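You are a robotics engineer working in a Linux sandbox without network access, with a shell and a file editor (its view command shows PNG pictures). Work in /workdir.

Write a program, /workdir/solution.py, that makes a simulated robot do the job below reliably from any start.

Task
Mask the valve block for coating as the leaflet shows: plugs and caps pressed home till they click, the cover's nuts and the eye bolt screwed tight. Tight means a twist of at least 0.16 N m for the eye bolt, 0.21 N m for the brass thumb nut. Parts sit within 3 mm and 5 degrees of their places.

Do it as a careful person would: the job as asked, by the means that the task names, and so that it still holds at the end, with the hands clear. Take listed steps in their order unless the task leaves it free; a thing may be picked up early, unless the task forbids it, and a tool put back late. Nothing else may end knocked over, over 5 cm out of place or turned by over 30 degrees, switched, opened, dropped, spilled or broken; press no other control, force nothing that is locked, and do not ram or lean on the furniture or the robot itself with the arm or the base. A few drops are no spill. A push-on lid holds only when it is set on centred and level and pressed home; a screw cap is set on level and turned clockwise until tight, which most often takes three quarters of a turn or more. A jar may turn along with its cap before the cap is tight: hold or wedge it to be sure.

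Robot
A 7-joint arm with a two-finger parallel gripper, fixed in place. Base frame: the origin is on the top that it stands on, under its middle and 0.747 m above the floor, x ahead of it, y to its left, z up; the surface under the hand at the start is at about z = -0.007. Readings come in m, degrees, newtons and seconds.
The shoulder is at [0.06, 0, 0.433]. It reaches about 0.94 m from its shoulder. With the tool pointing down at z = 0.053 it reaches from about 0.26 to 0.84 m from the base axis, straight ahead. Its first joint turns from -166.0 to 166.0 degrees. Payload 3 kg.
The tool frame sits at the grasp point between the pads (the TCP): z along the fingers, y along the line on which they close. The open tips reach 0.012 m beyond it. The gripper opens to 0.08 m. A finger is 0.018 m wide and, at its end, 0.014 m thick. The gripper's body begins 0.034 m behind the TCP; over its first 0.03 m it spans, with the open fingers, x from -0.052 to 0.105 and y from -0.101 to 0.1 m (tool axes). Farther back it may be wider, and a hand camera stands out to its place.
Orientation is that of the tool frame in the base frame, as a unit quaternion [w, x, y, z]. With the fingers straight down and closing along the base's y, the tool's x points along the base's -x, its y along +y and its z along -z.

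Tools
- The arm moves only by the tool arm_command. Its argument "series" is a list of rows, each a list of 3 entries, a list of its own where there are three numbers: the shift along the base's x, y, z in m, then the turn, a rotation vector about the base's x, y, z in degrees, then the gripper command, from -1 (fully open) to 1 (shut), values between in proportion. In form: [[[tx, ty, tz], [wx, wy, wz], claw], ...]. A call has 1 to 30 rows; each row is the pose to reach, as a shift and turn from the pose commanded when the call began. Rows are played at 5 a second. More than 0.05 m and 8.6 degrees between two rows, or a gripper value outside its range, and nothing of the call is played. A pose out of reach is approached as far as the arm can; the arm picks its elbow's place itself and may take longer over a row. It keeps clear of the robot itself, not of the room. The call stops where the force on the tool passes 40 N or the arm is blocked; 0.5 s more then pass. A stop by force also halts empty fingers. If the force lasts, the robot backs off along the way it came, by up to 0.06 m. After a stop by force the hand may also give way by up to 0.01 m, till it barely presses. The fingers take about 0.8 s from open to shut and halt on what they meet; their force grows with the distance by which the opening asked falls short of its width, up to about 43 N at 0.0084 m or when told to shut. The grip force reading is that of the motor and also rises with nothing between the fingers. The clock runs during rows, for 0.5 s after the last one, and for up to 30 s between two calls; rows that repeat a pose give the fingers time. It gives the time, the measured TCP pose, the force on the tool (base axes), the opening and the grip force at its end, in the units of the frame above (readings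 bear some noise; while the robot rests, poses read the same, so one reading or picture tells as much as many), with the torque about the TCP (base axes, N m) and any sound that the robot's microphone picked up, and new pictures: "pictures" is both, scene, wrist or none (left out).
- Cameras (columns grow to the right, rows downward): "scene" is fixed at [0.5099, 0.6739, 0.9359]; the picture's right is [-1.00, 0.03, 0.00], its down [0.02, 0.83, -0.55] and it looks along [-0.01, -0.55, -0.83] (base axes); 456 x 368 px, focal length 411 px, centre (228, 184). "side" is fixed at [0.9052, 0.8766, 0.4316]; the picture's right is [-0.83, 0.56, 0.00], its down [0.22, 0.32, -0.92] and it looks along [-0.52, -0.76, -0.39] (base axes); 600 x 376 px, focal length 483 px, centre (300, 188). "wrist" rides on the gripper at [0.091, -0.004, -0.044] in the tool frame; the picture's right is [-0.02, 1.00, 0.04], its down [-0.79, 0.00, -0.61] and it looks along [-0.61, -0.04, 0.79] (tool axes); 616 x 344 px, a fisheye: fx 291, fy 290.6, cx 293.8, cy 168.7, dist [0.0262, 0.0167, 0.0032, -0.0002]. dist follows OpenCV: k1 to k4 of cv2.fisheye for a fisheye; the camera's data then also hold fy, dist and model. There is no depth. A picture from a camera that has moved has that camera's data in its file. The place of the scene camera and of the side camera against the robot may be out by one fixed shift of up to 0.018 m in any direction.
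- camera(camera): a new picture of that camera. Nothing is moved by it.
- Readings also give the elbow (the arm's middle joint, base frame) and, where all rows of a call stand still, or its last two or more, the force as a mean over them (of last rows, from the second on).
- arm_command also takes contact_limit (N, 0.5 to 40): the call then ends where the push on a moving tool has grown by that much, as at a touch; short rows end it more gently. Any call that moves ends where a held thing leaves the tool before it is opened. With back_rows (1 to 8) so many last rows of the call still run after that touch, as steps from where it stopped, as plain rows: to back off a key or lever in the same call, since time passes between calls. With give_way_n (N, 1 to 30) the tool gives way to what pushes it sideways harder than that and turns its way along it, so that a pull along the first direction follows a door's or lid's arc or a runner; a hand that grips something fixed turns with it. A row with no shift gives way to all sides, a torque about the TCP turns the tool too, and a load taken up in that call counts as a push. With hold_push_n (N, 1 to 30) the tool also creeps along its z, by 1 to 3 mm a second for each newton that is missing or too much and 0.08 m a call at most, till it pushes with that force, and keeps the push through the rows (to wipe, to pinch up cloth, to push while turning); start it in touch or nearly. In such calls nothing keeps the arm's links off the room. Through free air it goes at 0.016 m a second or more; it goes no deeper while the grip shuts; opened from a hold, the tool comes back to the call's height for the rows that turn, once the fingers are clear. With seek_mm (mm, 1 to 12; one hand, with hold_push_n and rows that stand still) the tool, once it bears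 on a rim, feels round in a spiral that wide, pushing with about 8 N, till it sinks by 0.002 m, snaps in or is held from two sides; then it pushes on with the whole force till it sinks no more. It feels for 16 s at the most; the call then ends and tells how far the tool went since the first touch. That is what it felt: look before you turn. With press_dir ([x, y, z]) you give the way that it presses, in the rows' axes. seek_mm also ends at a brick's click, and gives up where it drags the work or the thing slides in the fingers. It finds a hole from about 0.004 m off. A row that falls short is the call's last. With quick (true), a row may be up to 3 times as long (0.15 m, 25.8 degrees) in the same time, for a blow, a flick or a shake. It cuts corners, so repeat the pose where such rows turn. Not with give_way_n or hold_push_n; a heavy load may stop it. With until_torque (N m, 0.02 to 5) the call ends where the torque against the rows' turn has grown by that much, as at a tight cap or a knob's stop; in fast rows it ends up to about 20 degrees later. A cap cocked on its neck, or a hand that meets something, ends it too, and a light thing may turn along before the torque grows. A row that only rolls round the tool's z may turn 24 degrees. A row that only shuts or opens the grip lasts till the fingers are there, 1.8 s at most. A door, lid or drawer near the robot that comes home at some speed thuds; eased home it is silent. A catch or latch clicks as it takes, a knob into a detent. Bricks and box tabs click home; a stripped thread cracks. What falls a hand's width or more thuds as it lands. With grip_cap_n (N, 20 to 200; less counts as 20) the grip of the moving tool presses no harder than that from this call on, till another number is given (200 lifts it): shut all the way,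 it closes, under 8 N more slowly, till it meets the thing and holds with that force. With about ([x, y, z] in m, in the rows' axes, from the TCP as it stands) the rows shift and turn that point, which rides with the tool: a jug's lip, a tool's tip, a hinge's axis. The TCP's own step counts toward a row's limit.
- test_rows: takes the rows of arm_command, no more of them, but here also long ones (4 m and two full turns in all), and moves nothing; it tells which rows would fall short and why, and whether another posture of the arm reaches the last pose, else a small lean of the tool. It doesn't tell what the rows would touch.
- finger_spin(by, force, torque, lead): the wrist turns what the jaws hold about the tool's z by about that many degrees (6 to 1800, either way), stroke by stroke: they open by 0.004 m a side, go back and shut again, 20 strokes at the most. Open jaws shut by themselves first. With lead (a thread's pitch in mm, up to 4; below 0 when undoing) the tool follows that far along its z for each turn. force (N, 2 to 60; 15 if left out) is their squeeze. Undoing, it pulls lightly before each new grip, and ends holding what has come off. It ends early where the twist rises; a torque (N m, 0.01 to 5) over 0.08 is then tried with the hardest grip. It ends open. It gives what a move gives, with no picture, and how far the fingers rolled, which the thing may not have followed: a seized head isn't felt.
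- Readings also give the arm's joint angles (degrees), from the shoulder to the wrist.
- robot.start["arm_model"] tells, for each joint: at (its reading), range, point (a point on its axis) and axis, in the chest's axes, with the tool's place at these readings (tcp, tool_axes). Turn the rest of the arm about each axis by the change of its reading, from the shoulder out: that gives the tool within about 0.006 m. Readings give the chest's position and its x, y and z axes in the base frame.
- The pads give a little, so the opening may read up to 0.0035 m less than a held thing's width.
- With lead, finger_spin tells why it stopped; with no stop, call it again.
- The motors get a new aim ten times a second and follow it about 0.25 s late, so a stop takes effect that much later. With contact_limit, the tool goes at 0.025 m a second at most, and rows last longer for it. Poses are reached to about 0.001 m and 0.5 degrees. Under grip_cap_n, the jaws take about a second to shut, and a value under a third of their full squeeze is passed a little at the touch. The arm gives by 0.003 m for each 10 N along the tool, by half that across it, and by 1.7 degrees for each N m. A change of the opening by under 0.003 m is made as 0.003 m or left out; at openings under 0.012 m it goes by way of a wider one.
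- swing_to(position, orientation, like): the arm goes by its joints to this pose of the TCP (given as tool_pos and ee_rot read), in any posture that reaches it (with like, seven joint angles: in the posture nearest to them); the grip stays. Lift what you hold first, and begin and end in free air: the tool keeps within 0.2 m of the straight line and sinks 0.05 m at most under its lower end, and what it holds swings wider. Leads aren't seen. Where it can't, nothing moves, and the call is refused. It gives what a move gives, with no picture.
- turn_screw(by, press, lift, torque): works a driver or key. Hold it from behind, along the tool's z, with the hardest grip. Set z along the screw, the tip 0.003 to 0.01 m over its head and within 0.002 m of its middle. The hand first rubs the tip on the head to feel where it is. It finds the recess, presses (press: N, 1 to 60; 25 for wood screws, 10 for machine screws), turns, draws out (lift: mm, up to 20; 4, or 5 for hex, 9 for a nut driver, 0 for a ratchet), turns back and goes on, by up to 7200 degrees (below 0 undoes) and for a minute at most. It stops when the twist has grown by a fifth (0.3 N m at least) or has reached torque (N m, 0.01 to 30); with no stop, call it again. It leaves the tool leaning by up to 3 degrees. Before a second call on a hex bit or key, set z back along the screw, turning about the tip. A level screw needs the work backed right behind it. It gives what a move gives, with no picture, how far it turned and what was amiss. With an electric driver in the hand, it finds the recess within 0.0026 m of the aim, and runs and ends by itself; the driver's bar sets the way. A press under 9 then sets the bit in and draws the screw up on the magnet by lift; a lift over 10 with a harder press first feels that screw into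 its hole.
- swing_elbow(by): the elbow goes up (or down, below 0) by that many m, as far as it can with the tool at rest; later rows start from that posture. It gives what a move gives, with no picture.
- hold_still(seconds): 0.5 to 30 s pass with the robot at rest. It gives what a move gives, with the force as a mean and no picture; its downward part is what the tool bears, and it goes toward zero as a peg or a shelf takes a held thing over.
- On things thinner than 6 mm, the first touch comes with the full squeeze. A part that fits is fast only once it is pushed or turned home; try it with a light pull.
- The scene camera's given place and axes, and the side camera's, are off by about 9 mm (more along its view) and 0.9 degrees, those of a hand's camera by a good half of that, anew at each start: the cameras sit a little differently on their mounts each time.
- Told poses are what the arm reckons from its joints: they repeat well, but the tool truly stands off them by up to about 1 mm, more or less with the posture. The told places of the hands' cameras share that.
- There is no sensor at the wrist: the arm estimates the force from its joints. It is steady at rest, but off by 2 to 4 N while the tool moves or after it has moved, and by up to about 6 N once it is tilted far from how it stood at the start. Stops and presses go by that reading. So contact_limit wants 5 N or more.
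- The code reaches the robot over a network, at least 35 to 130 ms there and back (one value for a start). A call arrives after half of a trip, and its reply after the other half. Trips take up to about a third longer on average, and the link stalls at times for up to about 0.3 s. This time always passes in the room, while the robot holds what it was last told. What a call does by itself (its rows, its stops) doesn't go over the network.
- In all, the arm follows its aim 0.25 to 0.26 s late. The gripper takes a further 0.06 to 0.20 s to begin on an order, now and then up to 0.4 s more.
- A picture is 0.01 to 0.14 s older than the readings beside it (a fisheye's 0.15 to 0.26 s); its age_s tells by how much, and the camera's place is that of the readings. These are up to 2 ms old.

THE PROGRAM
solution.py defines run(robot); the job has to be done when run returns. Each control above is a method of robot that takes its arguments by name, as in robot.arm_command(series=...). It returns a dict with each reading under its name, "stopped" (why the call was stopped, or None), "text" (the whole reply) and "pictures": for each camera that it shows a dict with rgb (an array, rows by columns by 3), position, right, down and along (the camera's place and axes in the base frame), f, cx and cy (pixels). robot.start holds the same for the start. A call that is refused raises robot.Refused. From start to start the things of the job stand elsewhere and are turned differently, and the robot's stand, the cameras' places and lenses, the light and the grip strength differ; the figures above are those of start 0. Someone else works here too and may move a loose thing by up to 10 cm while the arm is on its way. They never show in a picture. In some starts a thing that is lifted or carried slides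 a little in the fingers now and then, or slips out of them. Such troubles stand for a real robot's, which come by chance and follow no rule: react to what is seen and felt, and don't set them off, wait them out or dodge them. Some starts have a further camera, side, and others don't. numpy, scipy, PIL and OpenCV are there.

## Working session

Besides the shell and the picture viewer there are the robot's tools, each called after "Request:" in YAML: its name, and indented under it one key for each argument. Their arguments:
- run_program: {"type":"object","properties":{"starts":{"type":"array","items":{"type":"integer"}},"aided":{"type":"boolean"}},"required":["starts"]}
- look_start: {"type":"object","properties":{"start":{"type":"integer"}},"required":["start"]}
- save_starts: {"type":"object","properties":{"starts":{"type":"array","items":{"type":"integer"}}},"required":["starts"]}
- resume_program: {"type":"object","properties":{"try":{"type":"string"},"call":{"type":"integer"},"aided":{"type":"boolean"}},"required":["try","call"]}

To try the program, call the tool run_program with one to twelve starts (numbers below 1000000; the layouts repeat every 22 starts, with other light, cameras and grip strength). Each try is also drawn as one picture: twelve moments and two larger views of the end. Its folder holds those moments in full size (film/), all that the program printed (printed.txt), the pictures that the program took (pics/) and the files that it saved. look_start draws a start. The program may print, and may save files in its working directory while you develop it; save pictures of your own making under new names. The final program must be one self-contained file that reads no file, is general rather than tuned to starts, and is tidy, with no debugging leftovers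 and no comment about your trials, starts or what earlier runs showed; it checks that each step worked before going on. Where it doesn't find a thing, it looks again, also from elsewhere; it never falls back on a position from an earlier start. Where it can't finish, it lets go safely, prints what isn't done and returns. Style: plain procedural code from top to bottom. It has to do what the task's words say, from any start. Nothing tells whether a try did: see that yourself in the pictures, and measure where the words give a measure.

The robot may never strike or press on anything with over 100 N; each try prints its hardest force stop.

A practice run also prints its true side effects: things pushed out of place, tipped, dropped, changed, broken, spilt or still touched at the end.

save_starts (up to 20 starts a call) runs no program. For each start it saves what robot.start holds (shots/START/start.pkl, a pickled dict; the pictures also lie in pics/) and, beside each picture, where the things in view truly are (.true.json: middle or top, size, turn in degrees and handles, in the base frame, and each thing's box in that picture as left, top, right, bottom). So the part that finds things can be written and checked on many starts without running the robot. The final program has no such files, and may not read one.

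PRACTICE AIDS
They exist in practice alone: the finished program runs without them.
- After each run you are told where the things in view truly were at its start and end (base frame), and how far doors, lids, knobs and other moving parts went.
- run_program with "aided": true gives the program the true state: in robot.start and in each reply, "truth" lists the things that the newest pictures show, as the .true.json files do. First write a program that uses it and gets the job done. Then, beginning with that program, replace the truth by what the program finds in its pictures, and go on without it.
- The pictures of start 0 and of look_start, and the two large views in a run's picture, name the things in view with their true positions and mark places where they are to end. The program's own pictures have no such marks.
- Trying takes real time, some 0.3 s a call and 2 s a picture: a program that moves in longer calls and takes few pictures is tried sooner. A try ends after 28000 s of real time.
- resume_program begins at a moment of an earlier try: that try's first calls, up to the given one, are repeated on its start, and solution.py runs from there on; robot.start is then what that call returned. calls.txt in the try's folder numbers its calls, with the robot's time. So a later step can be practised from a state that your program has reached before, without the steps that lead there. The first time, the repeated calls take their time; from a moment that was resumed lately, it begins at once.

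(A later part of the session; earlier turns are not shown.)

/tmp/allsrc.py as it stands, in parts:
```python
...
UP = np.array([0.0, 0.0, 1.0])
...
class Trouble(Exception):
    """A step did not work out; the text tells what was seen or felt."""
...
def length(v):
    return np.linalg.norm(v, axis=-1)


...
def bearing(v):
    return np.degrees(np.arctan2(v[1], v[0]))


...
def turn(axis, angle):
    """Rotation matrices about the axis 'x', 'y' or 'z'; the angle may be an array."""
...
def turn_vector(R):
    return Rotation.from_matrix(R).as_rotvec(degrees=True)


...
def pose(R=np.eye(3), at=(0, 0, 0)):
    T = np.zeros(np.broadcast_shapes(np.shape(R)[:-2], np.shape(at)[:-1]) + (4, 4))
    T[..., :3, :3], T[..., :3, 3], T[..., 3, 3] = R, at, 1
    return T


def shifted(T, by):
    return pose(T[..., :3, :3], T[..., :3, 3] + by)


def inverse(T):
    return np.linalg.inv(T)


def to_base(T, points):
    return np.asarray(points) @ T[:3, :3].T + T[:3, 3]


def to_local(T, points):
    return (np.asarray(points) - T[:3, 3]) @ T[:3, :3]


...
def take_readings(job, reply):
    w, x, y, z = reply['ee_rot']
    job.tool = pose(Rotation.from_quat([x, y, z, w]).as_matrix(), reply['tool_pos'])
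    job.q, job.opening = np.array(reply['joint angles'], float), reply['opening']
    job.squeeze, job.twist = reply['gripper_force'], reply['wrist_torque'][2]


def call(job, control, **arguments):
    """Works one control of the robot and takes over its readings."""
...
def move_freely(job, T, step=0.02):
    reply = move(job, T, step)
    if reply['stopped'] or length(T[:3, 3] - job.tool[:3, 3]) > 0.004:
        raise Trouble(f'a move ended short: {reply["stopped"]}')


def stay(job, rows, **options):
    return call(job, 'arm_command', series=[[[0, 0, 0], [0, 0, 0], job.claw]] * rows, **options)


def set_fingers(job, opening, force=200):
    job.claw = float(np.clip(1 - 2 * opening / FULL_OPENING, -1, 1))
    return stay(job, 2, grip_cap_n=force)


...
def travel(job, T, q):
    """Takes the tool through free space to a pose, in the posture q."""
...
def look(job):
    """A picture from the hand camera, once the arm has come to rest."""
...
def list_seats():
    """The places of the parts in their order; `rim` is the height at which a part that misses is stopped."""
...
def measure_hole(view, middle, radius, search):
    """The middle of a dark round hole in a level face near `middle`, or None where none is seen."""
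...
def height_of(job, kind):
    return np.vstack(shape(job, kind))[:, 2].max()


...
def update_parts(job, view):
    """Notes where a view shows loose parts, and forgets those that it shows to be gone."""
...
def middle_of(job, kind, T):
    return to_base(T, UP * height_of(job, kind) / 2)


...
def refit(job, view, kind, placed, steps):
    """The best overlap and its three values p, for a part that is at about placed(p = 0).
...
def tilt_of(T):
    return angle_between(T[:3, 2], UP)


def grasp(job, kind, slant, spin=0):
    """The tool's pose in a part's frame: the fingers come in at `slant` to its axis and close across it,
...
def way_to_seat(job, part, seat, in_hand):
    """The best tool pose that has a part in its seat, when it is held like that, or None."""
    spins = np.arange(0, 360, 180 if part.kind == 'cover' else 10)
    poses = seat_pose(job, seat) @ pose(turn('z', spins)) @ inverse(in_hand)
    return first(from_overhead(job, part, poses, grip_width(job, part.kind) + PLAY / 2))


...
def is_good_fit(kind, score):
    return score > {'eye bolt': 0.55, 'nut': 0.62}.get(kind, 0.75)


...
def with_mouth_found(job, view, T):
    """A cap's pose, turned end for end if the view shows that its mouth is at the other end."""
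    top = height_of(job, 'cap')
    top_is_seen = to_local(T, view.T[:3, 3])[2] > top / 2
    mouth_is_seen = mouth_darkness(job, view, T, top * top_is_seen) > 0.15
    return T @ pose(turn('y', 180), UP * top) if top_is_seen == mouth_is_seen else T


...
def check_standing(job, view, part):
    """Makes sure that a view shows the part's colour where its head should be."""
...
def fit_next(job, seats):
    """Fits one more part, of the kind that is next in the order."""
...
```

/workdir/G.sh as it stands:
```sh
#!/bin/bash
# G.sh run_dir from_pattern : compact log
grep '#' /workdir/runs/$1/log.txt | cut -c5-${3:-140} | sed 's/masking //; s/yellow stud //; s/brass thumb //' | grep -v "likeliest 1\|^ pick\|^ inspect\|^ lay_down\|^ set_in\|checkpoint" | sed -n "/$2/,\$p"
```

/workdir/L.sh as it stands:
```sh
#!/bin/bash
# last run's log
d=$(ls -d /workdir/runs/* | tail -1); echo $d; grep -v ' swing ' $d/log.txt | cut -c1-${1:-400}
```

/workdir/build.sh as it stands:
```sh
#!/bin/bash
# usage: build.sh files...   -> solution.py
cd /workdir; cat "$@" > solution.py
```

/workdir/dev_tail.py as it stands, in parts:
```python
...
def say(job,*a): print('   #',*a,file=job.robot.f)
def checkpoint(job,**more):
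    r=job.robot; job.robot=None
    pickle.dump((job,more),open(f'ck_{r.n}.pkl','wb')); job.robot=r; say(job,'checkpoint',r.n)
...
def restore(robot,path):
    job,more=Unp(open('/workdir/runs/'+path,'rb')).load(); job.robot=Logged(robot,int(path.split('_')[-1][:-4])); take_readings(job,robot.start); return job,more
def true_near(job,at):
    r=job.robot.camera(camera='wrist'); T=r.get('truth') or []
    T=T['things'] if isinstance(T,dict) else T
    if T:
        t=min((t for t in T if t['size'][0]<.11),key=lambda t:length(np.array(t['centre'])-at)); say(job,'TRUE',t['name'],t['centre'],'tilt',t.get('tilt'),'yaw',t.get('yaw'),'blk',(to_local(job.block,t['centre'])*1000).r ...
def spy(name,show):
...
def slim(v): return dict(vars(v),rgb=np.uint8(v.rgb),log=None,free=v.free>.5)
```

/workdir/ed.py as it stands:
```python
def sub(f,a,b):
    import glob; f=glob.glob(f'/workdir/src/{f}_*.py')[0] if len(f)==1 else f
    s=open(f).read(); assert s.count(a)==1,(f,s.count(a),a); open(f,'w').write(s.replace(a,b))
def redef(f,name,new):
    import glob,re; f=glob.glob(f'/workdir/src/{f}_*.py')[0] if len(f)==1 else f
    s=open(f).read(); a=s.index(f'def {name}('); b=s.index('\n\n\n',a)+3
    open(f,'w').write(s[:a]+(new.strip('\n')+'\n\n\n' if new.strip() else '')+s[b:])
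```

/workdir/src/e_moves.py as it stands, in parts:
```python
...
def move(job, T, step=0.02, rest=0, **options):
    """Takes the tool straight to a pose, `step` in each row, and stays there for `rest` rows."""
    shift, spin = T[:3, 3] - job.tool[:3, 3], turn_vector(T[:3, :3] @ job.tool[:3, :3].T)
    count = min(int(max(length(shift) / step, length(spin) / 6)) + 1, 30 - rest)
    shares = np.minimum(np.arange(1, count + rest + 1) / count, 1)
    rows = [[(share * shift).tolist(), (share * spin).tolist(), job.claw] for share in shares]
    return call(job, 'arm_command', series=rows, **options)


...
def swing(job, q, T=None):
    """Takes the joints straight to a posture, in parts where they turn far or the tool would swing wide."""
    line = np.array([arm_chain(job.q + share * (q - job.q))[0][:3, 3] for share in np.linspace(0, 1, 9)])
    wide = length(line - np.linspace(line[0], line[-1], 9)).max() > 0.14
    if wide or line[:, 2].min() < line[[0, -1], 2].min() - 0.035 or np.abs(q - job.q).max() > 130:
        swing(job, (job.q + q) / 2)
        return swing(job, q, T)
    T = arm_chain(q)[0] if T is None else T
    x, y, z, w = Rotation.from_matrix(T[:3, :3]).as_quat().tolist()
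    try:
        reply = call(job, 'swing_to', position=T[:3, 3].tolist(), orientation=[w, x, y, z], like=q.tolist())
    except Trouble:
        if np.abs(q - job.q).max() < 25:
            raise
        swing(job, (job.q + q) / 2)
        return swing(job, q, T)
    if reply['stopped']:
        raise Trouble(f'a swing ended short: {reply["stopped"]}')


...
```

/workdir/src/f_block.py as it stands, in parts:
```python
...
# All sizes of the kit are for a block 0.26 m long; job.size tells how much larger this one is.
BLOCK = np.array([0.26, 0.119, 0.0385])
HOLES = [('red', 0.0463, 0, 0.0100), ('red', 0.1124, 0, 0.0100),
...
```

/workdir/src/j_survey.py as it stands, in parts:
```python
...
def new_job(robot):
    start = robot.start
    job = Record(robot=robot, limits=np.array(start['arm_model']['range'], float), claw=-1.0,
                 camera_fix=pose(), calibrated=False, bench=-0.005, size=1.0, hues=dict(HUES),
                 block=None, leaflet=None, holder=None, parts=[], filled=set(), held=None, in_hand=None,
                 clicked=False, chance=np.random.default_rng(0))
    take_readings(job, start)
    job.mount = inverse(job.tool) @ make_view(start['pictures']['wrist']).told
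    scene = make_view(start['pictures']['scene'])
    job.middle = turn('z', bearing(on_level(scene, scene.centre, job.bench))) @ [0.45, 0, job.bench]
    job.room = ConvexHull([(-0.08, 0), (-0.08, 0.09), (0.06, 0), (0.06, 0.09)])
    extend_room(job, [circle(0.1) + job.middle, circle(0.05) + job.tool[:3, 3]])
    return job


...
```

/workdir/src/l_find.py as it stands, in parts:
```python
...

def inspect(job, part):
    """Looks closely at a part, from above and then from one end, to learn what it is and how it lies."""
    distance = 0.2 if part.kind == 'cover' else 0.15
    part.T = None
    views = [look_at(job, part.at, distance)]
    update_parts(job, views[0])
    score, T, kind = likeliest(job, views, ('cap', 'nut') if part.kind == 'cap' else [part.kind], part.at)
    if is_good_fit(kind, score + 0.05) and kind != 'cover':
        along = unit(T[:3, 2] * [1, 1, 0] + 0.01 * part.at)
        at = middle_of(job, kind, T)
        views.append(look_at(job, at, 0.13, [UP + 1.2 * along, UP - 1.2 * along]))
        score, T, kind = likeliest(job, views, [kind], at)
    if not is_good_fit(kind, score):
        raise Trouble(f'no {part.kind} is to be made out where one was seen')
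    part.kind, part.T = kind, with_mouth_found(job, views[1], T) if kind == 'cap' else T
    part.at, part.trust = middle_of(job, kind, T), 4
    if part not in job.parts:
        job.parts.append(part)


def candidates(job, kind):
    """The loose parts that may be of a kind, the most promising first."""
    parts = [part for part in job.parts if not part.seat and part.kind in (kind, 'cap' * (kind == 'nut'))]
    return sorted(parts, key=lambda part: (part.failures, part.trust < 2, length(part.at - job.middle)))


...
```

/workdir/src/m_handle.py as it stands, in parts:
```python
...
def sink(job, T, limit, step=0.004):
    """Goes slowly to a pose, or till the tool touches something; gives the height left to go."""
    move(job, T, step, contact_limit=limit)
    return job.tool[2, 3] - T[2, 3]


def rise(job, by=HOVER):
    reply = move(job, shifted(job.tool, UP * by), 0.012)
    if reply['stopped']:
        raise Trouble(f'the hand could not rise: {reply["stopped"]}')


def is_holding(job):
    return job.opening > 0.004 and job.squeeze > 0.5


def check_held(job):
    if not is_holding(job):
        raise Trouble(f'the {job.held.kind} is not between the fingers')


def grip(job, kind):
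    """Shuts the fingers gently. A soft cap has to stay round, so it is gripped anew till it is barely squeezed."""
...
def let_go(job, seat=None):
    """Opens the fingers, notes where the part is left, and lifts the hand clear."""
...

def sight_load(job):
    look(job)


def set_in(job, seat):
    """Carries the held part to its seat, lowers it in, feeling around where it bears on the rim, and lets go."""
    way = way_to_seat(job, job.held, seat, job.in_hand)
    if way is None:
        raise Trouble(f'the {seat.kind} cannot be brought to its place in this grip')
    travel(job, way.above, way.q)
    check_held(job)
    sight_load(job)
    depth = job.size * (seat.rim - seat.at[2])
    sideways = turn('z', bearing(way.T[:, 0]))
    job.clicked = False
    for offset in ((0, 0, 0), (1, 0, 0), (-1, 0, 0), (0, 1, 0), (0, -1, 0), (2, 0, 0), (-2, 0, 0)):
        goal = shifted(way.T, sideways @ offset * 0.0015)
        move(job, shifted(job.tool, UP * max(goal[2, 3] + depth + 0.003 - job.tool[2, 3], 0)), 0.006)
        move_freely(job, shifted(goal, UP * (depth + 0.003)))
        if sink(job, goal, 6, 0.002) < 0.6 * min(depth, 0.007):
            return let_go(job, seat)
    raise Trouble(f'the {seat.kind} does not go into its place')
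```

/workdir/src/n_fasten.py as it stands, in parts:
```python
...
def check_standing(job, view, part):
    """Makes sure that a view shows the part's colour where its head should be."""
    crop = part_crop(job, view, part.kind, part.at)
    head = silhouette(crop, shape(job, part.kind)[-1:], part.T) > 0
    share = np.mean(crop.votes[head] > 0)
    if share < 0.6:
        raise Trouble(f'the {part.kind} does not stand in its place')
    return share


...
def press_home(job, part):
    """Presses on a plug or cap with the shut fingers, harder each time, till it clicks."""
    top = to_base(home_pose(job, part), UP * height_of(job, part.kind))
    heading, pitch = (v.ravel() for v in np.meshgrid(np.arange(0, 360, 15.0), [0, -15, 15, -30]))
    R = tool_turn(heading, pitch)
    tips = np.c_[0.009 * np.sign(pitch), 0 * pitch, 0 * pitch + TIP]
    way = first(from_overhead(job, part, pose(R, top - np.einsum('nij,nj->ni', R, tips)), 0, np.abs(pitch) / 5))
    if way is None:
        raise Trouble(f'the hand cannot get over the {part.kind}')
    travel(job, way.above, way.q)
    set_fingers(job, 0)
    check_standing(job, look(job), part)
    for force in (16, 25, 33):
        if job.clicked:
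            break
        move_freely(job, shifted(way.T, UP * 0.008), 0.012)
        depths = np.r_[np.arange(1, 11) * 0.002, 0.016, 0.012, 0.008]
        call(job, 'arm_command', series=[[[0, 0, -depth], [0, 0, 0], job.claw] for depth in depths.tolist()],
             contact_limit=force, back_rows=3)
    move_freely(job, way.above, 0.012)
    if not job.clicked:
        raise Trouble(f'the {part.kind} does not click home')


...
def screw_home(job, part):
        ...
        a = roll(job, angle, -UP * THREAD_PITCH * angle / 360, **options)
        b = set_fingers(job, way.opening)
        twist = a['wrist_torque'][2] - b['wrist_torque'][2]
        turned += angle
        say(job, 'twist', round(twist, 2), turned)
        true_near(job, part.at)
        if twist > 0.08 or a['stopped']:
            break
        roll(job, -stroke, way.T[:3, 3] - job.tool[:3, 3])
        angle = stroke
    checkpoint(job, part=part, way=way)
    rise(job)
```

Request:
resume_program:
  try: "027_start0"
  call: 39
  aided: true

```text
start 0: the program crashed; ended at 126 s after 69 calls; force stops 0; side effects: mk cap3 is still touched; picture: runs/033_start0/film.png
truly, at the start (base frame, m): flange cover middle [0.372, 0.278, -0.001], turned -148.0 degrees; red masking plug middle [0.263, 0.058, 0.006], turned -105.0 degrees; red masking plug middle [0.301, 0.184, 0.006], turned -90.0 degrees; blue masking plug middle [0.396, -0.001, 0.002], turned -71.0 degrees; blue masking plug middle [0.535, -0.034, 0.002], turned 147.0 degrees; blue masking plug middle [0.257, -0.032, 0.002], turned 137.0 degrees; green masking plug middle [0.401, -0.2, 0.001], turned -160.0 degrees; green masking plug middle [0.237, -0.189, 0.0], turned -33.0 degrees; yellow stud cap middle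 [0.352, -0.276, 0.001], turned -134.0 degrees; yellow stud cap middle [0.814, 0.333, 0.001], turned 55.0 degrees; yellow stud cap middle [0.497, 0.243, 0.001], turned 54.0 degrees; yellow stud cap middle [0.478, 0.362, 0.001], turned 35.0 degrees; brass thumb nut middle [0.381, 0.076, 0.002], turned 30.0 degrees; brass thumb nut middle [0.197, -0.25, 0.002], turned 51.0 degrees; eye bolt middle [0.473, -0.091, 0.001], turned 8.0 degrees; valve block middle [0.551, 0.147, 0.027], turned -120.0 degrees
truly, at the end (base frame, m): flange cover middle [0.372, 0.278, -0.001], turned -148.0 degrees; red masking plug middle [0.263, 0.058, 0.006], turned -105.0 degrees; red masking plug middle [0.301, 0.184, 0.006], turned -90.0 degrees; blue masking plug middle [0.396, -0.001, 0.002], turned -71.0 degrees; blue masking plug middle [0.535, -0.034, 0.002], turned 147.0 degrees; blue masking plug middle [0.257, -0.032, 0.002], turned 137.0 degrees; green masking plug middle [0.401, -0.2, 0.001], turned -160.0 degrees; yellow stud cap middle [0.352, -0.276, 0.001], turned -134.0 degrees; yellow stud cap middle [0.814, 0.333, 0.001], turned 55.0 degrees; yellow stud cap middle [0.415, 0.157, 0.04], turned -115.0 degrees; yellow stud cap middle [0.478, 0.362, 0.001], turned 35.0 degrees; brass thumb nut middle [0.381, 0.076, 0.002], turned 30.0 degrees; brass thumb nut middle [0.197, -0.25, 0.002], turned 51.0 degrees; eye bolt middle [0.473, -0.091, 0.001], turned 8.0 degrees; valve block middle [0.551, 0.147, 0.027], turned -120.0 degrees; plug holder middle [0.328, -0.096, 0.004], turned -127.0 degrees
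Traceback (most recent call last):
  File "solution.py", line 1783, in run
    rise(job,.03); lay_down(job); part.failures=1
                   ~~~~~~~~^^^^^
  File "solution.py", line 1752, in g
    try: r=f(job,*a,**k)
           ~^^^^^^^^^^^^
  File "solution.py", line 1517, in lay_down
    check_held(job)
    ~~~~~~~~~~^^^^^
  File "solution.py", line 1454, in check_held
    raise Trouble(f'the {job.held.kind} is not between the fingers')
<run_path>.Trouble: the cap is not between the fingers
```

```bash
cd /workdir; ./L.sh 600 | grep "TEST\|TROUBLE\|left the\|seek_mm" | sed 's/arm_c.*)} / /' | cut -c1-230
```

```text
   # TEST (0, 0) above at [-0.3 -0.5  3. ] moved [-0.7 -0.7 -0.4] 3 0.0145 1.8 push at [-0.1  0.5 -5.9] moved [-1.9 -0.7  2.5] 10 0.0147 1.6
   # TEST [1 0] above at [ 1.5 -0.6  2.8] moved [-1.5 -0.6  1.8] 10 0.0147 1.8 push at [ 0.5  0.1 -5.7] moved [-0.5 -0.3  5.3] 1 0.0143 0.4
   # TROUBLE in lay_down the cap is not between the fingers
```

```bash
cd /workdir && cat > m2.py <<'EOF'
def run(robot):
    job,m=restore(robot,'027_start0/ck_39.pkl'); seats=list_seats(); set_fingers(job,.02)
    part=[p for p in job.parts if p.kind=='cap'][0]
    def rel(v,n=1,rest=0): call(job,'arm_command',series=[[(np.array(v)*min(k/n,1)/1000).tolist(),[0,0,0],job.claw] for k in range(1,n+1+rest)])
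    for seat,slant in ((seats[8],37),(seats[10],0)):
        way=way_to_seat(job,part,seat,inverse(grasp(job,'cap',slant))); travel(job,way.above,way.q)
        E=lambda:'(%.1f %.1f %.1f)'%tuple((job.tool-way.above)[:3,3]*1000)
        out=[E()]
        for rep in range(2):
            for k in range(6): rel([0,0,-3]); out.append(E())
            stay(job,3); out.append('stay'+E()); rel([0,0,18],2); out.append('up'+E())
        print(*out); out=[]
        for k in range(3): rel([0,0,-18],9); out.append(E()); rel([0,0,18],2)
        for v in [(.4,0,0)]*4+[(-.4,0,0)]*5+[(0,.4,0)]*4+[(0,-.4,0)]*5: rel(v); out.append(E())
        print(*out)
EOF
./build.sh src/*.py dev_tail.py m2.py; python3 -c "import solution"
```

```text
(no output)
```

Request:
resume_program:
  try: "027_start0"
  call: 39

```text
start 0: the program ran to its end; ended at 125 s after 85 calls; force stops 0; side effects: none; picture: runs/034_start0/film.png
truly, at the start (base frame, m): flange cover middle [0.372, 0.278, -0.001], turned -148.0 degrees; red masking plug middle [0.263, 0.058, 0.006], turned -105.0 degrees; red masking plug middle [0.301, 0.184, 0.006], turned -90.0 degrees; blue masking plug middle [0.396, -0.001, 0.002], turned -71.0 degrees; blue masking plug middle [0.535, -0.034, 0.002], turned 147.0 degrees; blue masking plug middle [0.257, -0.032, 0.002], turned 137.0 degrees; green masking plug middle [0.401, -0.2, 0.001], turned -160.0 degrees; green masking plug middle [0.237, -0.189, 0.0], turned -33.0 degrees; yellow stud cap middle [0.352, -0.276, 0.001], turned -134.0 degrees; yellow stud cap middle [0.814, 0.333, 0.001], turned 55.0 degrees; yellow stud cap middle [0.497, 0.243, 0.001], turned 54.0 degrees; yellow stud cap middle [0.478, 0.362, 0.001], turned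 35.0 degrees; brass thumb nut middle [0.381, 0.076, 0.002], turned 30.0 degrees; brass thumb nut middle [0.197, -0.25, 0.002], turned 51.0 degrees; eye bolt middle [0.473, -0.091, 0.001], turned 8.0 degrees; valve block middle [0.551, 0.147, 0.027], turned -120.0 degrees
truly, at the end (base frame, m): flange cover middle [0.372, 0.278, -0.001], turned -148.0 degrees; red masking plug middle [0.263, 0.058, 0.006], turned -105.0 degrees; red masking plug middle [0.301, 0.184, 0.006], turned -90.0 degrees; blue masking plug middle [0.396, -0.001, 0.002], turned -71.0 degrees; blue masking plug middle [0.535, -0.034, 0.002], turned 147.0 degrees; blue masking plug middle [0.257, -0.032, 0.002], turned 137.0 degrees; green masking plug middle [0.401, -0.2, 0.001], turned -160.0 degrees; green masking plug middle [0.237, -0.189, 0.0], turned -33.0 degrees; yellow stud cap middle [0.814, 0.333, 0.001], turned 55.0 degrees; yellow stud cap middle [0.497, 0.243, 0.001], turned 54.0 degrees; yellow stud cap middle [0.478, 0.362, 0.001], turned 35.0 degrees; brass thumb nut middle [0.381, 0.076, 0.002], turned 30.0 degrees; brass thumb nut middle [0.197, -0.25, 0.002], turned 51.0 degrees; eye bolt middle [0.473, -0.091, 0.001], turned 8.0 degrees; valve block middle [0.551, 0.147, 0.027], turned -120.0 degrees; plug holder middle [0.328, -0.096, 0.004], turned -127.0 degrees
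(0.2 -0.0 -0.1) (-0.0 0.1 -2.9) (0.1 -0.1 -6.5) (0.2 -0.0 -8.8) (0.1 -0.0 -12.1) (-0.0 0.3 -15.0) (0.1 0.2 -18.0) stay(-0.1 0.2 -18.0) up(0.1 0.1 0.1) (-0.3 0.2 -3.4) (-0.0 0.2 -6.0) (0.1 0.2 -8.7) (0.3 0.3 -12.3) (0.2 0.1 -15.4) (0.5 0.2 -18.0) stay(0.3 0.2 -18.1) up(-0.0 0.3 -0.3)
(0.3 0.3 -17.8) (-0.4 -0.2 -18.1) (0.2 0.3 -18.1) (0.5 0.2 -0.1) (0.5 0.3 -0.0) (1.5 0.1 -0.3) (1.5 0.1 -0.3) (1.5 0.1 -0.3) (1.5 0.1 -0.3) (0.3 0.1 -0.3) (0.3 0.1 -0.4) (-0.6 0.3 -0.4) (-0.6 0.3 -0.4) (-0.6 1.3 -0.3) (-0.6 1.2 -0.4) (-0.6 1.2 -0.4) (-0.6 1.2 -0.4) (-0.6 1.2 -0.4) (-0.7 0.2 -0.4) (-0.7 0.3 -0.4) (-0.7 0.3 -0.4)
(-0.3 0.1 -0.0) (-0.0 -0.2 -3.0) (-0.1 -0.1 -5.5) (0.2 0.2 -9.4) (0.3 -0.1 -11.8) (0.1 0.1 -14.7) (0.3 0.1 -18.5) stay(0.3 0.1 -18.3) up(-0.0 0.0 -0.4) (0.1 -0.1 -3.0) (0.3 0.1 -5.7) (0.1 0.0 -9.4) (0.3 0.3 -12.1) (0.4 0.5 -14.7) (0.5 0.4 -18.6) stay(0.6 0.4 -18.4) up(-0.0 0.4 -0.3)
(0.1 0.0 -18.0) (-0.0 0.0 -18.2) (-0.3 -0.1 -18.5) (-0.3 0.1 -0.5) (1.0 -0.1 0.4) (0.9 -0.1 0.4) (1.9 0.0 0.3) (0.9 0.1 0.6) (1.2 0.0 0.5) (0.1 0.2 -0.0) (0.2 0.2 0.1) (0.1 0.2 -0.0) (0.1 0.2 0.1) (-0.4 0.7 -0.0) (-0.4 1.6 -0.0) (-0.5 1.1 -0.0) (-0.4 1.1 -0.0) (-0.4 1.1 -0.0) (-0.5 0.3 -0.1) (-0.5 0.3 -0.0) (-0.5 0.3 -0.0)
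```

```bash
cd /workdir
cat > e_.py <<'EOF'
from ed import *
sub('f',"0.119, 0.0385]","0.119, 0.0389]")
redef('e','call','''
def call(job, control, aim=None, **arguments):
    """Works one control of the robot and takes over its readings; `aim` is the pose that it commands."""
    try:
        reply = getattr(job.robot, control)(**arguments)
    except job.robot.Refused as refusal:
        raise Trouble(f'the robot refused {control}: {refusal}') from refusal
    take_readings(job, reply)
    job.aim = job.tool if reply['stopped'] or 'hold_push_n' in arguments else job.aim if aim is None else aim
    job.clicked = job.clicked or any(word in str(reply.get('heard')) for word in ('snap', 'click'))
    return reply
''')
redef('e','move','''
def move(job, T, step=0.02, roll=6, **options):
    """Takes the tool straight to a pose, with at most that step and roll in each row."""
    shift, spin = T[:3, 3] - job.aim[:3, 3], turn_vector(T[:3, :3] @ job.aim[:3, :3].T)
    count = min(int(max(length(shift) / step, length(spin) / roll)) + 1, 30)
    rows = [[(k / count * shift).tolist(), (k / count * spin).tolist(), job.claw] for k in range(1, count + 1)]
    return call(job, 'arm_command', T, series=rows, **options)
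''')
sub('e',"def move(job, T, step=0.02, roll=6, **options):\n    \"\"\"Takes the tool straight to a pose, with at most that step and roll in each row.","def move(job, T, step=0.02, **options):\n    \"\"\"Takes the tool straight to a pose, with at most that step in each row.")
sub('e',"length(spin) / roll)","length(spin) / 6)")
sub('e',"call(job, 'swing_to', position","call(job, 'swing_to', T, position")
sub('j',"    job.mount = inverse(job.tool)","    job.aim, job.mount = job.tool, inverse(job.tool)")
sub('m',"move(job, shifted(job.tool, UP * by), 0.012)","move(job, shifted(job.aim, UP * by), 0.012)")
sub('m',"""def is_holding(job):
    return job.opening > 0.004 and job.squeeze > 0.5


def check_held(job):
    if not is_holding(job):""","""def check_held(job):
    if job.opening < 0.004:""")
redef('m','sight_load','''
def sight_load(job):
    look(job)
    return 0
''')
redef('m','set_in','''
def set_in(job, seat):
    """Carries the held part to its seat, lowers it in, feeling around if it bears on the rim, and lets go."""
    way = way_to_seat(job, job.held, seat, job.in_hand)
    if way is None:
        raise Trouble(f'the {seat.kind} cannot be brought to its place in this grip')
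    travel(job, way.above, way.q)
    check_held(job)
    depth = job.size * (seat.rim - seat.at[2])
    move_freely(job, shifted(way.T, UP * (depth + 0.008)))
    if abs(sight_load(job)) > 0.0025:
        raise Trouble(f'the {seat.kind} has slid in the fingers')
    job.clicked = False
    if seat.kind == 'cap':
        move(job, shifted(way.T, UP * (depth - 0.006)), 0.002)
        if sight_load(job) > 0.0025:
            raise Trouble('the cap does not go onto its stud')
        move(job, shifted(way.T, UP * 0.003), 0.003)
    elif sink(job, way.T, 8, 0.002) > min(0.6 * depth, 0.004):
        stay(job, 5, hold_push_n=8, seek_mm=4, press_dir=[0, 0, -1])
        if sink(job, shifted(job.aim, UP * (way.T - job.aim)[2, 3]), 8, 0.002) > min(0.6 * depth, 0.004):
            raise Trouble(f'the {seat.kind} does not go into its place')
    let_go(job, seat)
''')
sub('n',"""        depths = np.r_[np.arange(1, 11) * 0.002, 0.016, 0.012, 0.008]
        call(job, 'arm_command', series=[[[0, 0, -depth], [0, 0, 0], job.claw] for depth in depths.tolist()],
             contact_limit=force, back_rows=3)
""","""        sink(job, shifted(way.T, -UP * 0.012), force, 0.002)
""")
sub('n',"""    return call(job, 'arm_command', series=rows, **options)""","""    aim = pose(turn('z', -angle) @ job.aim[:3, :3], job.aim[:3, 3] + shift)
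    return call(job, 'arm_command', aim, series=rows, **options)""")
sub('n',"way.T[:3, 3] - job.tool[:3, 3])","way.T[:3, 3] - job.aim[:3, 3])")
sub('n',"""        raise Trouble(f'the {part.kind} does not stand in its place')""","""        job.parts.remove(part)
        update_parts(job, view)
        raise Trouble(f'the {part.kind} does not stand in its place')""")
EOF
python3 e_.py; grep -h "back_rows" runs/027_start7/log.txt | head -3 | cut -c60-520; grep -h "back_rows" runs/027_start*/log.txt | grep -o "contact_limit': [0-9]*" | sort | uniq -c
cat >> dev_tail.py <<'EOF'
spy('check_standing',lambda j,r,*a:(round(r,2),))
_sl=sight_load
def sight_load(job):
    v=look(job); t=true_near(job,job.tool[:3,3]); e=middle_of(job,job.held.kind,job.tool@job.in_hand)
    pickle.dump((slim(v),job.held.kind,job.tool,job.in_hand,job.opening,t),open(f'load_{job.robot.n}.pkl','wb'))
    if t: say(job,'load err',((t['centre']-e)@turn('z',bearing(job.tool[:,0]))*1000).round(1),t['tilt'],job.opening,job.squeeze); return (t['centre']-e)[2]
    return 0
EOF
cat > m2.py <<'EOF'
def run(robot):
    job,m=restore(robot,'027_start0/ck_39.pkl'); seats=list_seats()[11:]; job.aim=job.tool; job.bench-=.0004
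    while seats:
        checkpoint(job,seats=seats); say(job,'=====',seats[0].kind)
        fit_next(job,seats); true_near(job,job.tool[:3,3])
    rise(job,.1)
EOF
./build.sh src/*.py dev_tail.py m2.py; python3 -c "import solution"
```

```text
: (13, [0.0, 0.0, -8.0], 0.0, 1.0)} [0.4826, 0.3555, 0.0799] F [0.2, -0.8, -1.4] M 0.02 o 0.0 24.7 a touch in row 9; it went on from row 11 heard: snap
': (13, [0.0, 0.0, -8.0], 0.0, 1.0)} [0.4221, 0.3715, 0.0807] F [-0.5, 0.1, -0.9] M -0.11 o 0.0 24.7 a touch in row 8; it went on from row 11
': (13, [0.0, 0.0, -8.0], 0.0, 1.0)} [0.4215, 0.3714, 0.0794] F [0.5, 0.0, -1.7] M -0.11 o 0.0 24.8 a touch in row 10; it went on from row 11 heard: snap
     19 contact_limit': 16
      8 contact_limit': 25
```

Request:
resume_program:
  try: "027_start0"
  call: 39
  aided: true

```text
start 0: the program crashed; ended at 557 s after 327 calls; force stops 0; side effects: none; picture: runs/035_start0/film.png
truly, at the start (base frame, m): flange cover middle [0.372, 0.278, -0.001], turned -148.0 degrees; red masking plug middle [0.263, 0.058, 0.006], turned -105.0 degrees; red masking plug middle [0.301, 0.184, 0.006], turned -90.0 degrees; blue masking plug middle [0.396, -0.001, 0.002], turned -71.0 degrees; blue masking plug middle [0.535, -0.034, 0.002], turned 147.0 degrees; blue masking plug middle [0.257, -0.032, 0.002], turned 137.0 degrees; green masking plug middle [0.401, -0.2, 0.001], turned -160.0 degrees; green masking plug middle [0.237, -0.189, 0.0], turned -33.0 degrees; yellow stud cap middle [0.352, -0.276, 0.001], turned -134.0 degrees; yellow stud cap middle [0.814, 0.333, 0.001], turned 55.0 degrees; yellow stud cap middle [0.497, 0.243, 0.001], turned 54.0 degrees; yellow stud cap middle [0.478, 0.362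, 0.001], turned 35.0 degrees; brass thumb nut middle [0.381, 0.076, 0.002], turned 30.0 degrees; brass thumb nut middle [0.197, -0.25, 0.002], turned 51.0 degrees; eye bolt middle [0.473, -0.091, 0.001], turned 8.0 degrees; valve block middle [0.551, 0.147, 0.027], turned -120.0 degrees
truly, at the end (base frame, m): flange cover middle [0.598, 0.23, 0.043], turned -120.0 degrees; red masking plug middle [0.263, 0.058, 0.006], turned -105.0 degrees; red masking plug middle [0.301, 0.184, 0.006], turned -90.0 degrees; blue masking plug middle [0.396, -0.001, 0.002], turned -71.0 degrees; blue masking plug middle [0.535, -0.034, 0.002], turned 147.0 degrees; blue masking plug middle [0.257, -0.032, 0.002], turned 137.0 degrees; green masking plug middle [0.401, -0.2, 0.001], turned -160.0 degrees; yellow stud cap middle [0.352, -0.276, 0.001], turned -134.0 degrees; yellow stud cap middle [0.814, 0.333, 0.001], turned 55.0 degrees; yellow stud cap middle [0.497, 0.243, 0.001], turned 54.0 degrees; yellow stud cap middle [0.478, 0.362, 0.001], turned 35.0 degrees; brass thumb nut middle [0.381, 0.076, 0.002], turned 30.0 degrees; brass thumb nut middle [0.197, -0.25, 0.002], turned 51.0 degrees; eye bolt middle [0.473, -0.091, 0.001], turned 8.0 degrees; valve block middle [0.551, 0.147, 0.027], turned -120.0 degrees; plug holder middle [0.328, -0.096, 0.004], turned -127.0 degrees
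Traceback (most recent call last):
  File "solution.py", line 1780, in run
    fit_next(job,seats); true_near(job,job.tool[:3,3])
    ~~~~~~~~^^^^^^^^^^^
  File "solution.py", line 1711, in fit_next
    raise last
  File "solution.py", line 1700, in fit_next
    part = bring_part(job, kind, [seat for seat in seats if seat.kind == kind])
  File "solution.py", line 1672, in bring_part
    part = find_part(job, kind)
  File "solution.py", line 1431, in find_part
    raise Trouble(f'no loose {kind} is to be found')
<run_path>.Trouble: no loose nut is to be found
```

```bash
cd /workdir; ./G.sh 035_start0 "= cover" | sed 's/\[0.*tilt/tilt/' | paste -sd' ' | fold -w 2000
```

```text
 ===== cover  refit 0.97 [ 1.2 -2.2 -0. ]  TRUE flange cover tilt 0 yaw -120.0 blk [-97.1  -3.3  44.6]  load err [ 3.3 -0.2 -0.2] 0 0.0442 17.1  TRUE flange cover tilt 0 yaw -120.0 blk [-96.4  -0.5  11.6]  ===== nut  likeliest 2 cap 0.98 tilt 90 [0.497, 0.243, 0.001]  mouth_darkness 0.34 angle 135 call 69  likeliest 2 cap 0.98 tilt 90 [0.497, 0.243, 0.001]  mouth_darkness 0.35 angle 135 call 75  likeliest 2 cap 0.98 tilt 90 [0.497, 0.243, 0.001]  mouth_darkness 0.38 angle 135 call 81  likeliest 2 cap 0.97 tilt 90 [0.497, 0.243, 0.001]  mouth_darkness 0.34 angle 135 call 87  likeliest 2 cap 0.98 tilt 90 [0.497, 0.243, 0.001]  mouth_darkness 0.35 angle 135 call 93  likeliest 2 cap 0.98 tilt 90 [0.497, 0.243, 0.001]  mouth_darkness 0.32 angle 135 call 99  likeliest 2 cap 0.98 tilt 90 [0.497, 0.243, 0.001]  mouth_darkness 0.31 angle 135 call 105  likeliest 2 cap 0.98 tilt 90 [0.497, 0.243, 0.001]  mouth_darkness 0.41 angle 135 call 111  likeliest 2 cap 0.98 tilt 90 [0.497, 0.243, 0.001]  mouth_darkness 0.39 angle 135 call 120  likeliest 2 cap 0.98 tilt 90 [0.497, 0.243, 0.001]  mouth_darkness 0.37 angle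 135 call 126  likeliest 2 cap 0.98 tilt 90 [0.497, 0.243, 0.001]  mouth_darkness 0.37 angle 135 call 132  likeliest 2 cap 0.98 tilt 90 [0.497, 0.243, 0.001]  mouth_darkness 0.37 angle 135 call 138  likeliest 2 cap 0.98 tilt 90 [0.497, 0.243, 0.001]  mouth_darkness 0.41 angle 135 call 144  likeliest 2 cap 0.98 tilt 90 [0.497, 0.243, 0.001]  mouth_darkness 0.36 angle 135 call 150  likeliest 2 cap 0.99 tilt 90 [0.497, 0.243, 0.001]  mouth_darkness 0.34 angle 135 call 156  likeliest 2 cap 0.99 tilt 90 [0.497, 0.243, 0.001]  mouth_darkness 0.4 angle 135 call 162  likeliest 2 cap 0.98 tilt 90 [0.497, 0.243, 0.001]  mouth_darkness 0.28 angle 135 call 171  likeliest 2 cap 0.98 tilt 90 [0.497, 0.243, 0.001]  mouth_darkness 0.34 angle 135 call 177  likeliest 2 cap 0.99 tilt 90 [0.497, 0.243, 0.001]  mouth_darkness 0.38 angle 135 call 183  likeliest 2 cap 0.98 tilt 90 [0.497, 0.243
, 0.001]  mouth_darkness 0.36 angle 135 call 189  likeliest 2 cap 0.98 tilt 90 [0.497, 0.243, 0.001]  mouth_darkness 0.41 angle 135 call 195  likeliest 2 cap 0.98 tilt 90 [0.497, 0.243, 0.001]  mouth_darkness 0.4 angle 135 call 201  likeliest 2 cap 0.98 tilt 90 [0.497, 0.243, 0.001]  mouth_darkness 0.35 angle 135 call 207  likeliest 2 cap 0.98 tilt 90 [0.497, 0.243, 0.001]  mouth_darkness 0.37 angle 135 call 213  likeliest 2 cap 0.98 tilt 90 [0.497, 0.243, 0.001]  mouth_darkness 0.36 angle 135 call 222  likeliest 2 cap 0.99 tilt 90 [0.497, 0.243, 0.001]  mouth_darkness 0.37 angle 135 call 228  likeliest 2 cap 0.98 tilt 90 [0.497, 0.243, 0.001]  mouth_darkness 0.37 angle 135 call 234  likeliest 2 cap 0.98 tilt 90 [0.497, 0.243, 0.001]  mouth_darkness 0.46 angle 135 call 240  likeliest 2 cap 0.98 tilt 90 [0.497, 0.243, 0.001]  mouth_darkness 0.33 angle 135 call 246  likeliest 2 cap 0.98 tilt 90 [0.497, 0.243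, 0.001]  mouth_darkness 0.42 angle 135 call 252  likeliest 2 cap 0.98 tilt 90 [0.497, 0.243, 0.001]  mouth_darkness 0.41 angle 135 call 258  likeliest 2 cap 0.98 tilt 90 [0.497, 0.243, 0.001]  mouth_darkness 0.36 angle 135 call 264  likeliest 2 cap 0.98 tilt 90 [0.497, 0.243, 0.001]  mouth_darkness 0.3 angle 135 call 273  likeliest 2 cap 0.98 tilt 90 [0.497, 0.243, 0.001]  mouth_darkness 0.42 angle 135 call 279  likeliest 2 cap 0.98 tilt 90 [0.497, 0.243, 0.001]  mouth_darkness 0.41 angle 135 call 285  likeliest 2 cap 0.99 tilt 90 [0.497, 0.243, 0.001]  mouth_darkness 0.39 angle 135 call 291  likeliest 2 cap 0.98 tilt 90 [0.497, 0.243, 0.001]  mouth_darkness 0.43 angle 135 call 297  likeliest 2 cap 0.98 tilt 90 [0.497, 0.243, 0.001]  mouth_darkness 0.37 angle 135 call 303  likeliest 2 cap 0.98 tilt 90 [0.497, 0.243, 0.001]  mouth_darkness 0.42 angle 135 call 309  likeliest 2 cap 0.98 tilt 90 [0.497, 0.243, 0.001]  mouth_darkness 0.44 angle 134 call 315  likeliest 2 cap 0.98 tilt 90 [0.497, 0.243, 0.001]  mouth_darkness 0.32 angle 135 call 324  likeliest 2 cap 0.98
 tilt 90 [0.497, 0.243, 0.001]  mouth_darkness 0.37 angle 135 call 330  likeliest 2 cap 0.97 tilt 90 [0.497, 0.243, 0.001]  mouth_darkness 0.27 angle 135 call 336  likeliest 2 cap 0.98 tilt 90 [0.497, 0.243, 0.001]  mouth_darkness 0.4 angle 135 call 342  likeliest 2 cap 0.98 tilt 90 [0.497, 0.243, 0.001]  mouth_darkness 0.41 angle 135 call 348  likeliest 2 cap 0.98 tilt 90 [0.497, 0.243, 0.001]  mouth_darkness 0.35 angle 135 call 354  likeliest 2 cap 0.98 tilt 90 [0.497, 0.243, 0.001]  mouth_darkness 0.38 angle 135 call 360  likeliest 2 cap 0.98 tilt 90 [0.497, 0.243, 0.001]  mouth_darkness 0.43 angle 135 call 366
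```

```bash
cd /workdir && cat > e_.py <<'EOF'
from ed import *
sub('l',"    parts = [part for part in job.parts if not part.seat and part.kind in (kind, 'cap' * (kind == 'nut'))]\n",
"""    parts = [part for part in job.parts
             if not part.seat and (part.kind == kind or (part.kind, kind, part.T is None) == ('cap', 'nut', True))]
""")
sub('l',"def inspect(job, part):",'''def by_its_holes(job, view, kind, T):
    """The pose of an upright nut or cover, refined by the holes in its top; None where none is seen."""
    radius, places = (0.0045, (-0.0347, 0.0347)) if kind == 'cover' else (0.0037, (0,))
    expected = [to_base(T, (0, job.size * y, height_of(job, kind))) for y in places]
    pairs = [(at, measure_hole(view, at, job.size * radius, 0.004)) for at in expected]
    pairs = np.array([pair for pair in pairs if pair[1] is not None])
    if len(pairs) == 0:
        return None
    before, after = pairs.mean(0)
    yaw = np.diff([bearing(line) for line in pairs[-1] - pairs[0]])[0]
    return pose(turn('z', yaw), after) @ pose(at=-before) @ T


def has_holes_up(kind, T):
    return kind in ('nut', 'cover') and tilt_of(T) < 20


def inspect(job, part):''')
sub('l',"""    part.kind, part.T = kind, with_mouth_found(job, views[1], T) if kind == 'cap' else T
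    part.at, part.trust = middle_of(job, kind, T), 4
""","""    if kind == 'cap':
        T = with_mouth_found(job, views[1], T)
    refined = by_its_holes(job, views[0], kind, T) if has_holes_up(kind, T) else None
    part.kind, part.T = kind, T if refined is None else refined
    part.at, part.trust = middle_of(job, kind, part.T), 4
""")
redef('m','pick','''
def seen_again(job, view, part):
    """A part's pose as a view shows it now, if it still lies about as it did."""
    def placed(p):
        return pose(turn('z', p[2]), part.at + [p[0], p[1], 0]) @ shifted(part.T, -part.at)

    shows_turn = part.kind == 'cover' or 20 < tilt_of(part.T) < 150
    score, p = refit(job, view, part.kind, placed, [0.001, 0.001, 3 * shows_turn])
    if length(p[:2]) > 0.006 or abs(p[2]) > 12 or not (score is None or is_good_fit(part.kind, score + 0.1)):
        update_parts(job, view)
        raise Trouble(f'the {part.kind} no longer lies as it did')
    refined = by_its_holes(job, view, part.kind, part.T) if has_holes_up(part.kind, part.T) else None
    return placed(p) if refined is None else refined


def pick(job, part, way):
    """Takes a part and lifts it, after a last look at it."""
    set_fingers(job, way.opening)
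    travel(job, way.above, way.q)
    view, in_hand = look(job), inverse(way.T) @ part.T
    if part.seat:
        check_standing(job, view, part)
    T = way.T if part.seat else seen_again(job, view, part) @ inverse(in_hand)
    move_freely(job, shifted(T, UP * 0.025))
    if sink(job, T, 9) > 0.002:
        raise Trouble(f'the hand met something on its way down to the {part.kind}')
    job.held, job.rest_turn, part.seat = part, T[:3, :3], None
    job.in_hand = shifted(in_hand, to_local(job.tool, T[:3, 3]) * [1, 0, 1])
    grip(job, part.kind)
    rise(job)
    check_held(job)
''')
redef('m','take','')
EOF
python3 e_.py; cat >> dev_tail.py <<'EOF'
spy('by_its_holes',lambda j,r,v,k,T:(r is not None and ((r-T)[:2,3]*1000).round(1),))
spy('press_home',lambda j,r,*a:None); spy('screw_home',lambda j,r,*a:None); spy('bring_part',lambda j,r,*a:None); spy('recover',lambda j,r,*a:None)
EOF
./build.sh src/*.py dev_tail.py m2.py; python3 -c "import solution"
```

```text
(no output)
```

Request:
resume_program:
  try: "027_start0"
  call: 39
  aided: true

```text
start 0: the program ran to its end; ended at 531 s after 314 calls; force stops 0; side effects: none; picture: runs/036_start0/film.png
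truly, at the start (base frame, m): flange cover middle [0.372, 0.278, -0.001], turned -148.0 degrees; red masking plug middle [0.263, 0.058, 0.006], turned -105.0 degrees; red masking plug middle [0.301, 0.184, 0.006], turned -90.0 degrees; blue masking plug middle [0.396, -0.001, 0.002], turned -71.0 degrees; blue masking plug middle [0.535, -0.034, 0.002], turned 147.0 degrees; blue masking plug middle [0.257, -0.032, 0.002], turned 137.0 degrees; green masking plug middle [0.401, -0.2, 0.001], turned -160.0 degrees; green masking plug middle [0.237, -0.189, 0.0], turned -33.0 degrees; yellow stud cap middle [0.352, -0.276, 0.001], turned -134.0 degrees; yellow stud cap middle [0.814, 0.333, 0.001], turned 55.0 degrees; yellow stud cap middle [0.497, 0.243, 0.001], turned 54.0 degrees; yellow stud cap middle [0.478, 0.362, 0.001], turned 35.0 degrees; brass thumb nut middle [0.381, 0.076, 0.002], turned 30.0 degrees; brass thumb nut middle [0.197, -0.25, 0.002], turned 51.0 degrees; eye bolt middle [0.473, -0.091, 0.001], turned 8.0 degrees; valve block middle [0.551, 0.147, 0.027], turned -120.0 degrees
truly, at the end (base frame, m): flange cover middle [0.598, 0.23, 0.043], turned -120.0 degrees; red masking plug middle [0.263, 0.058, 0.006], turned -105.0 degrees; red masking plug middle [0.301, 0.184, 0.006], turned -90.0 degrees; blue masking plug middle [0.396, -0.001, 0.002], turned -71.0 degrees; blue masking plug middle [0.535, -0.034, 0.002], turned 147.0 degrees; blue masking plug middle [0.257, -0.032, 0.002], turned 137.0 degrees; green masking plug middle [0.401, -0.2, 0.001], turned -160.0 degrees; yellow stud cap middle [0.352, -0.276, 0.001], turned -134.0 degrees; yellow stud cap middle [0.814, 0.333, 0.001], turned 55.0 degrees; yellow stud cap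 middle [0.497, 0.243, 0.001], turned 54.0 degrees; yellow stud cap middle [0.478, 0.362, 0.001], turned 35.0 degrees; brass thumb nut middle [0.629, 0.213, 0.058], turned 84.0 degrees; brass thumb nut middle [0.569, 0.247, 0.058], turned -115.0 degrees; eye bolt middle [0.568, 0.17, 0.045], turned -14.0 degrees; valve block middle [0.551, 0.147, 0.027], turned -120.0 degrees; leaflet middle [0.751, -0.063, 0.119], turned -136.0 degrees
```

```bash
cd /workdir; ./G.sh 036_start0 "= cover" | sed 's/TRUE.*tilt/tilt/' | paste -sd' ' | cut -c1-5000
```

```text
 ===== cover  by_its_holes [ 0.2 -0.2]  refit 0.97 [ 1.1 -1.9 -0.3]  by_its_holes [-0.1  0.1]  tilt 0 yaw -120.0 blk [-97.2  -1.   44.6]  load err [ 0.9 -0.3 -0.2] 0 0.0442 17.4  tilt 0 yaw -120.0 blk [-96.4  -0.5  11.6]  ===== nut  likeliest 2 cap 0.98 tilt 90 [0.497, 0.243, 0.001]  mouth_darkness 0.34 angle 135 call 67  likeliest 2 nut 0.89 tilt 0 [0.381, 0.076, 0.001]  by_its_holes [0.3 0.1]  refit 0.9 [-0.8 -0.5  0. ]  by_its_holes [-1.3 -0.7]  tilt 0 yaw 14.0 blk [-97.1  34.8  47.6]  load err [0.7 0.3 1. ] 0 0.0266 17.1  check_standing 0.84  twist -0.01 286.0  tilt 0 yaw 80.0 blk [-97.1  34.8  33.6]  twist -0.03 594.0  tilt 0 yaw 133.0 blk [-97.1  34.8  32.6]  twist -0.02 902.0  tilt 0 yaw -175.0 blk [-97.1  34.8  31.6]  twist -0.03 1210.0  tilt 0 yaw -123.0 blk [-97.1  34.8  30.6]  twist -0.03 1518.0  tilt 0 yaw -71.0 blk [-97.1  34.8  29.6]  twist -0.03 1826.0  tilt 0 yaw -19.0 blk [-97.1  34.8  28.6]  twist -0.01 2134.0  tilt 0 yaw 32.0 blk [-97.1  34.8  27.6]  twist 0.34 2442.0  tilt 0 yaw 83.0 blk [-97.1  34.8  26.6]  tilt 0 yaw 83.0 blk [-97.1  34.8  26.6]  ===== nut  likeliest 2 cap 0.98 tilt 90 [0.478, 0.362, 0.001]  mouth_darkness 0.01 angle 40 call 147  likeliest 2 cap 0.97 tilt 90 [0.814, 0.332, 0.001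]  mouth_darkness -0.03 angle 36 call 155  likeliest 2 cap 0.95 tilt 90 [0.352, -0.277, 0.001]  mouth_darkness -0.11 angle 41 call 163  likeliest 2 nut 0.82 tilt 0 [0.197, -0.25, 0.001]  by_its_holes [0.1 0. ]  refit 0.67 [-0.   0.3  0. ]  by_its_holes [-0.1  1.5]  tilt 0 yaw 127.0 blk [-96.6 -34.2  47.6]  load err [ 1.  -0.1  0.8] 0 0.026 16.4  check_standing 0.81  twist -0.01 244.0  tilt 0 yaw -119.0 blk [-96.6 -34.2  33.6]  twist 0.01 552.0  tilt 0 yaw -67.0 blk [-96.6 -34.2  32.6]  twist 0.02 860.0  tilt 0 yaw -15.0 blk [-97.5 -34.7  31.6]  twist -0.03 1168.0  tilt 0 yaw 37.0 blk [-97.5 -34.7  30.6]  twist 0.03 1476.0  tilt 0 yaw 90.0 blk [-97.5 -34.7  29.6]  twist -0.02 1784.0  tilt 0 yaw 142.0 blk [-97.5 -34.7  28.6]  twist 0.03 2092.0  tilt 0 yaw -166.0 blk [-97.5 -34.7  27.6]  twist 0.09 2400.0  tilt 0 yaw -115.0 blk [-97.5 -34.7  26.6]  tilt 0 yaw -115.0 blk [-97.5 -34.7  26.6]  ===== eye bolt  likeliest 2 eye bolt 0.8 tilt 101 [0.473, -0.089, 0.001]  refit 0.79 [-0.3  1.5 -2. ]  shift_part  likeliest 2 eye bolt 0.82 tilt 101 [0.411, 0.254, 0.001]  refit 0.82 [0.1 1.  0.5]  tilt 0 yaw -150.0 blk [-29.4   3.4  32.6]  load err [-0.4 -0.   0.1] 0 0.0325 20.6  twist -0.02 289.0  tilt 0 yaw -79.0 blk [-29.4   3.4  20.6]  twist 0.02 469.0  tilt 0 yaw 100.0 blk [-29.4   3.4  20.6]  twist 0.03 649.0  tilt 0 yaw -80.0 blk [-29.4   3.4  19.6]  twist 0.01 829.0  tilt 0 yaw 101.0 blk [-29.4   3.4  18.6]  twist -0.13 1009.0  tilt 0 yaw -79.0 blk [-29.4   3.4  18.6]  twist -0.02 1189.0  tilt 0 yaw 101.0 blk [-29.4   3.4  17.6]  twist 0.02 1369.0  tilt 0 yaw -80.0 blk [-29.4   3.4  17.6]  twist -0.04 1549.0  tilt 0 yaw 101.0 blk [-29.4   3.4  16.6]  twist -0.04 1729.0  tilt 0 yaw -79.0 blk [-29.4   3.4  15.6]  twist 0.02 1909.0  tilt 0 yaw 101.0 blk [-29.4   3.4  15.6]  twist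 -0.06 2089.0  tilt 0 yaw -79.0 blk [-29.4   3.4  14.6]  twist -0.02 2269.0  tilt 0 yaw 101.0 blk [-29.4   3.4  14.6]  twist 0.24 2449.0  tilt 0 yaw -14.0 blk [-29.4   3.4  13.6]  tilt 0 yaw -14.0 blk [-29.4   3.4  13.6]
```

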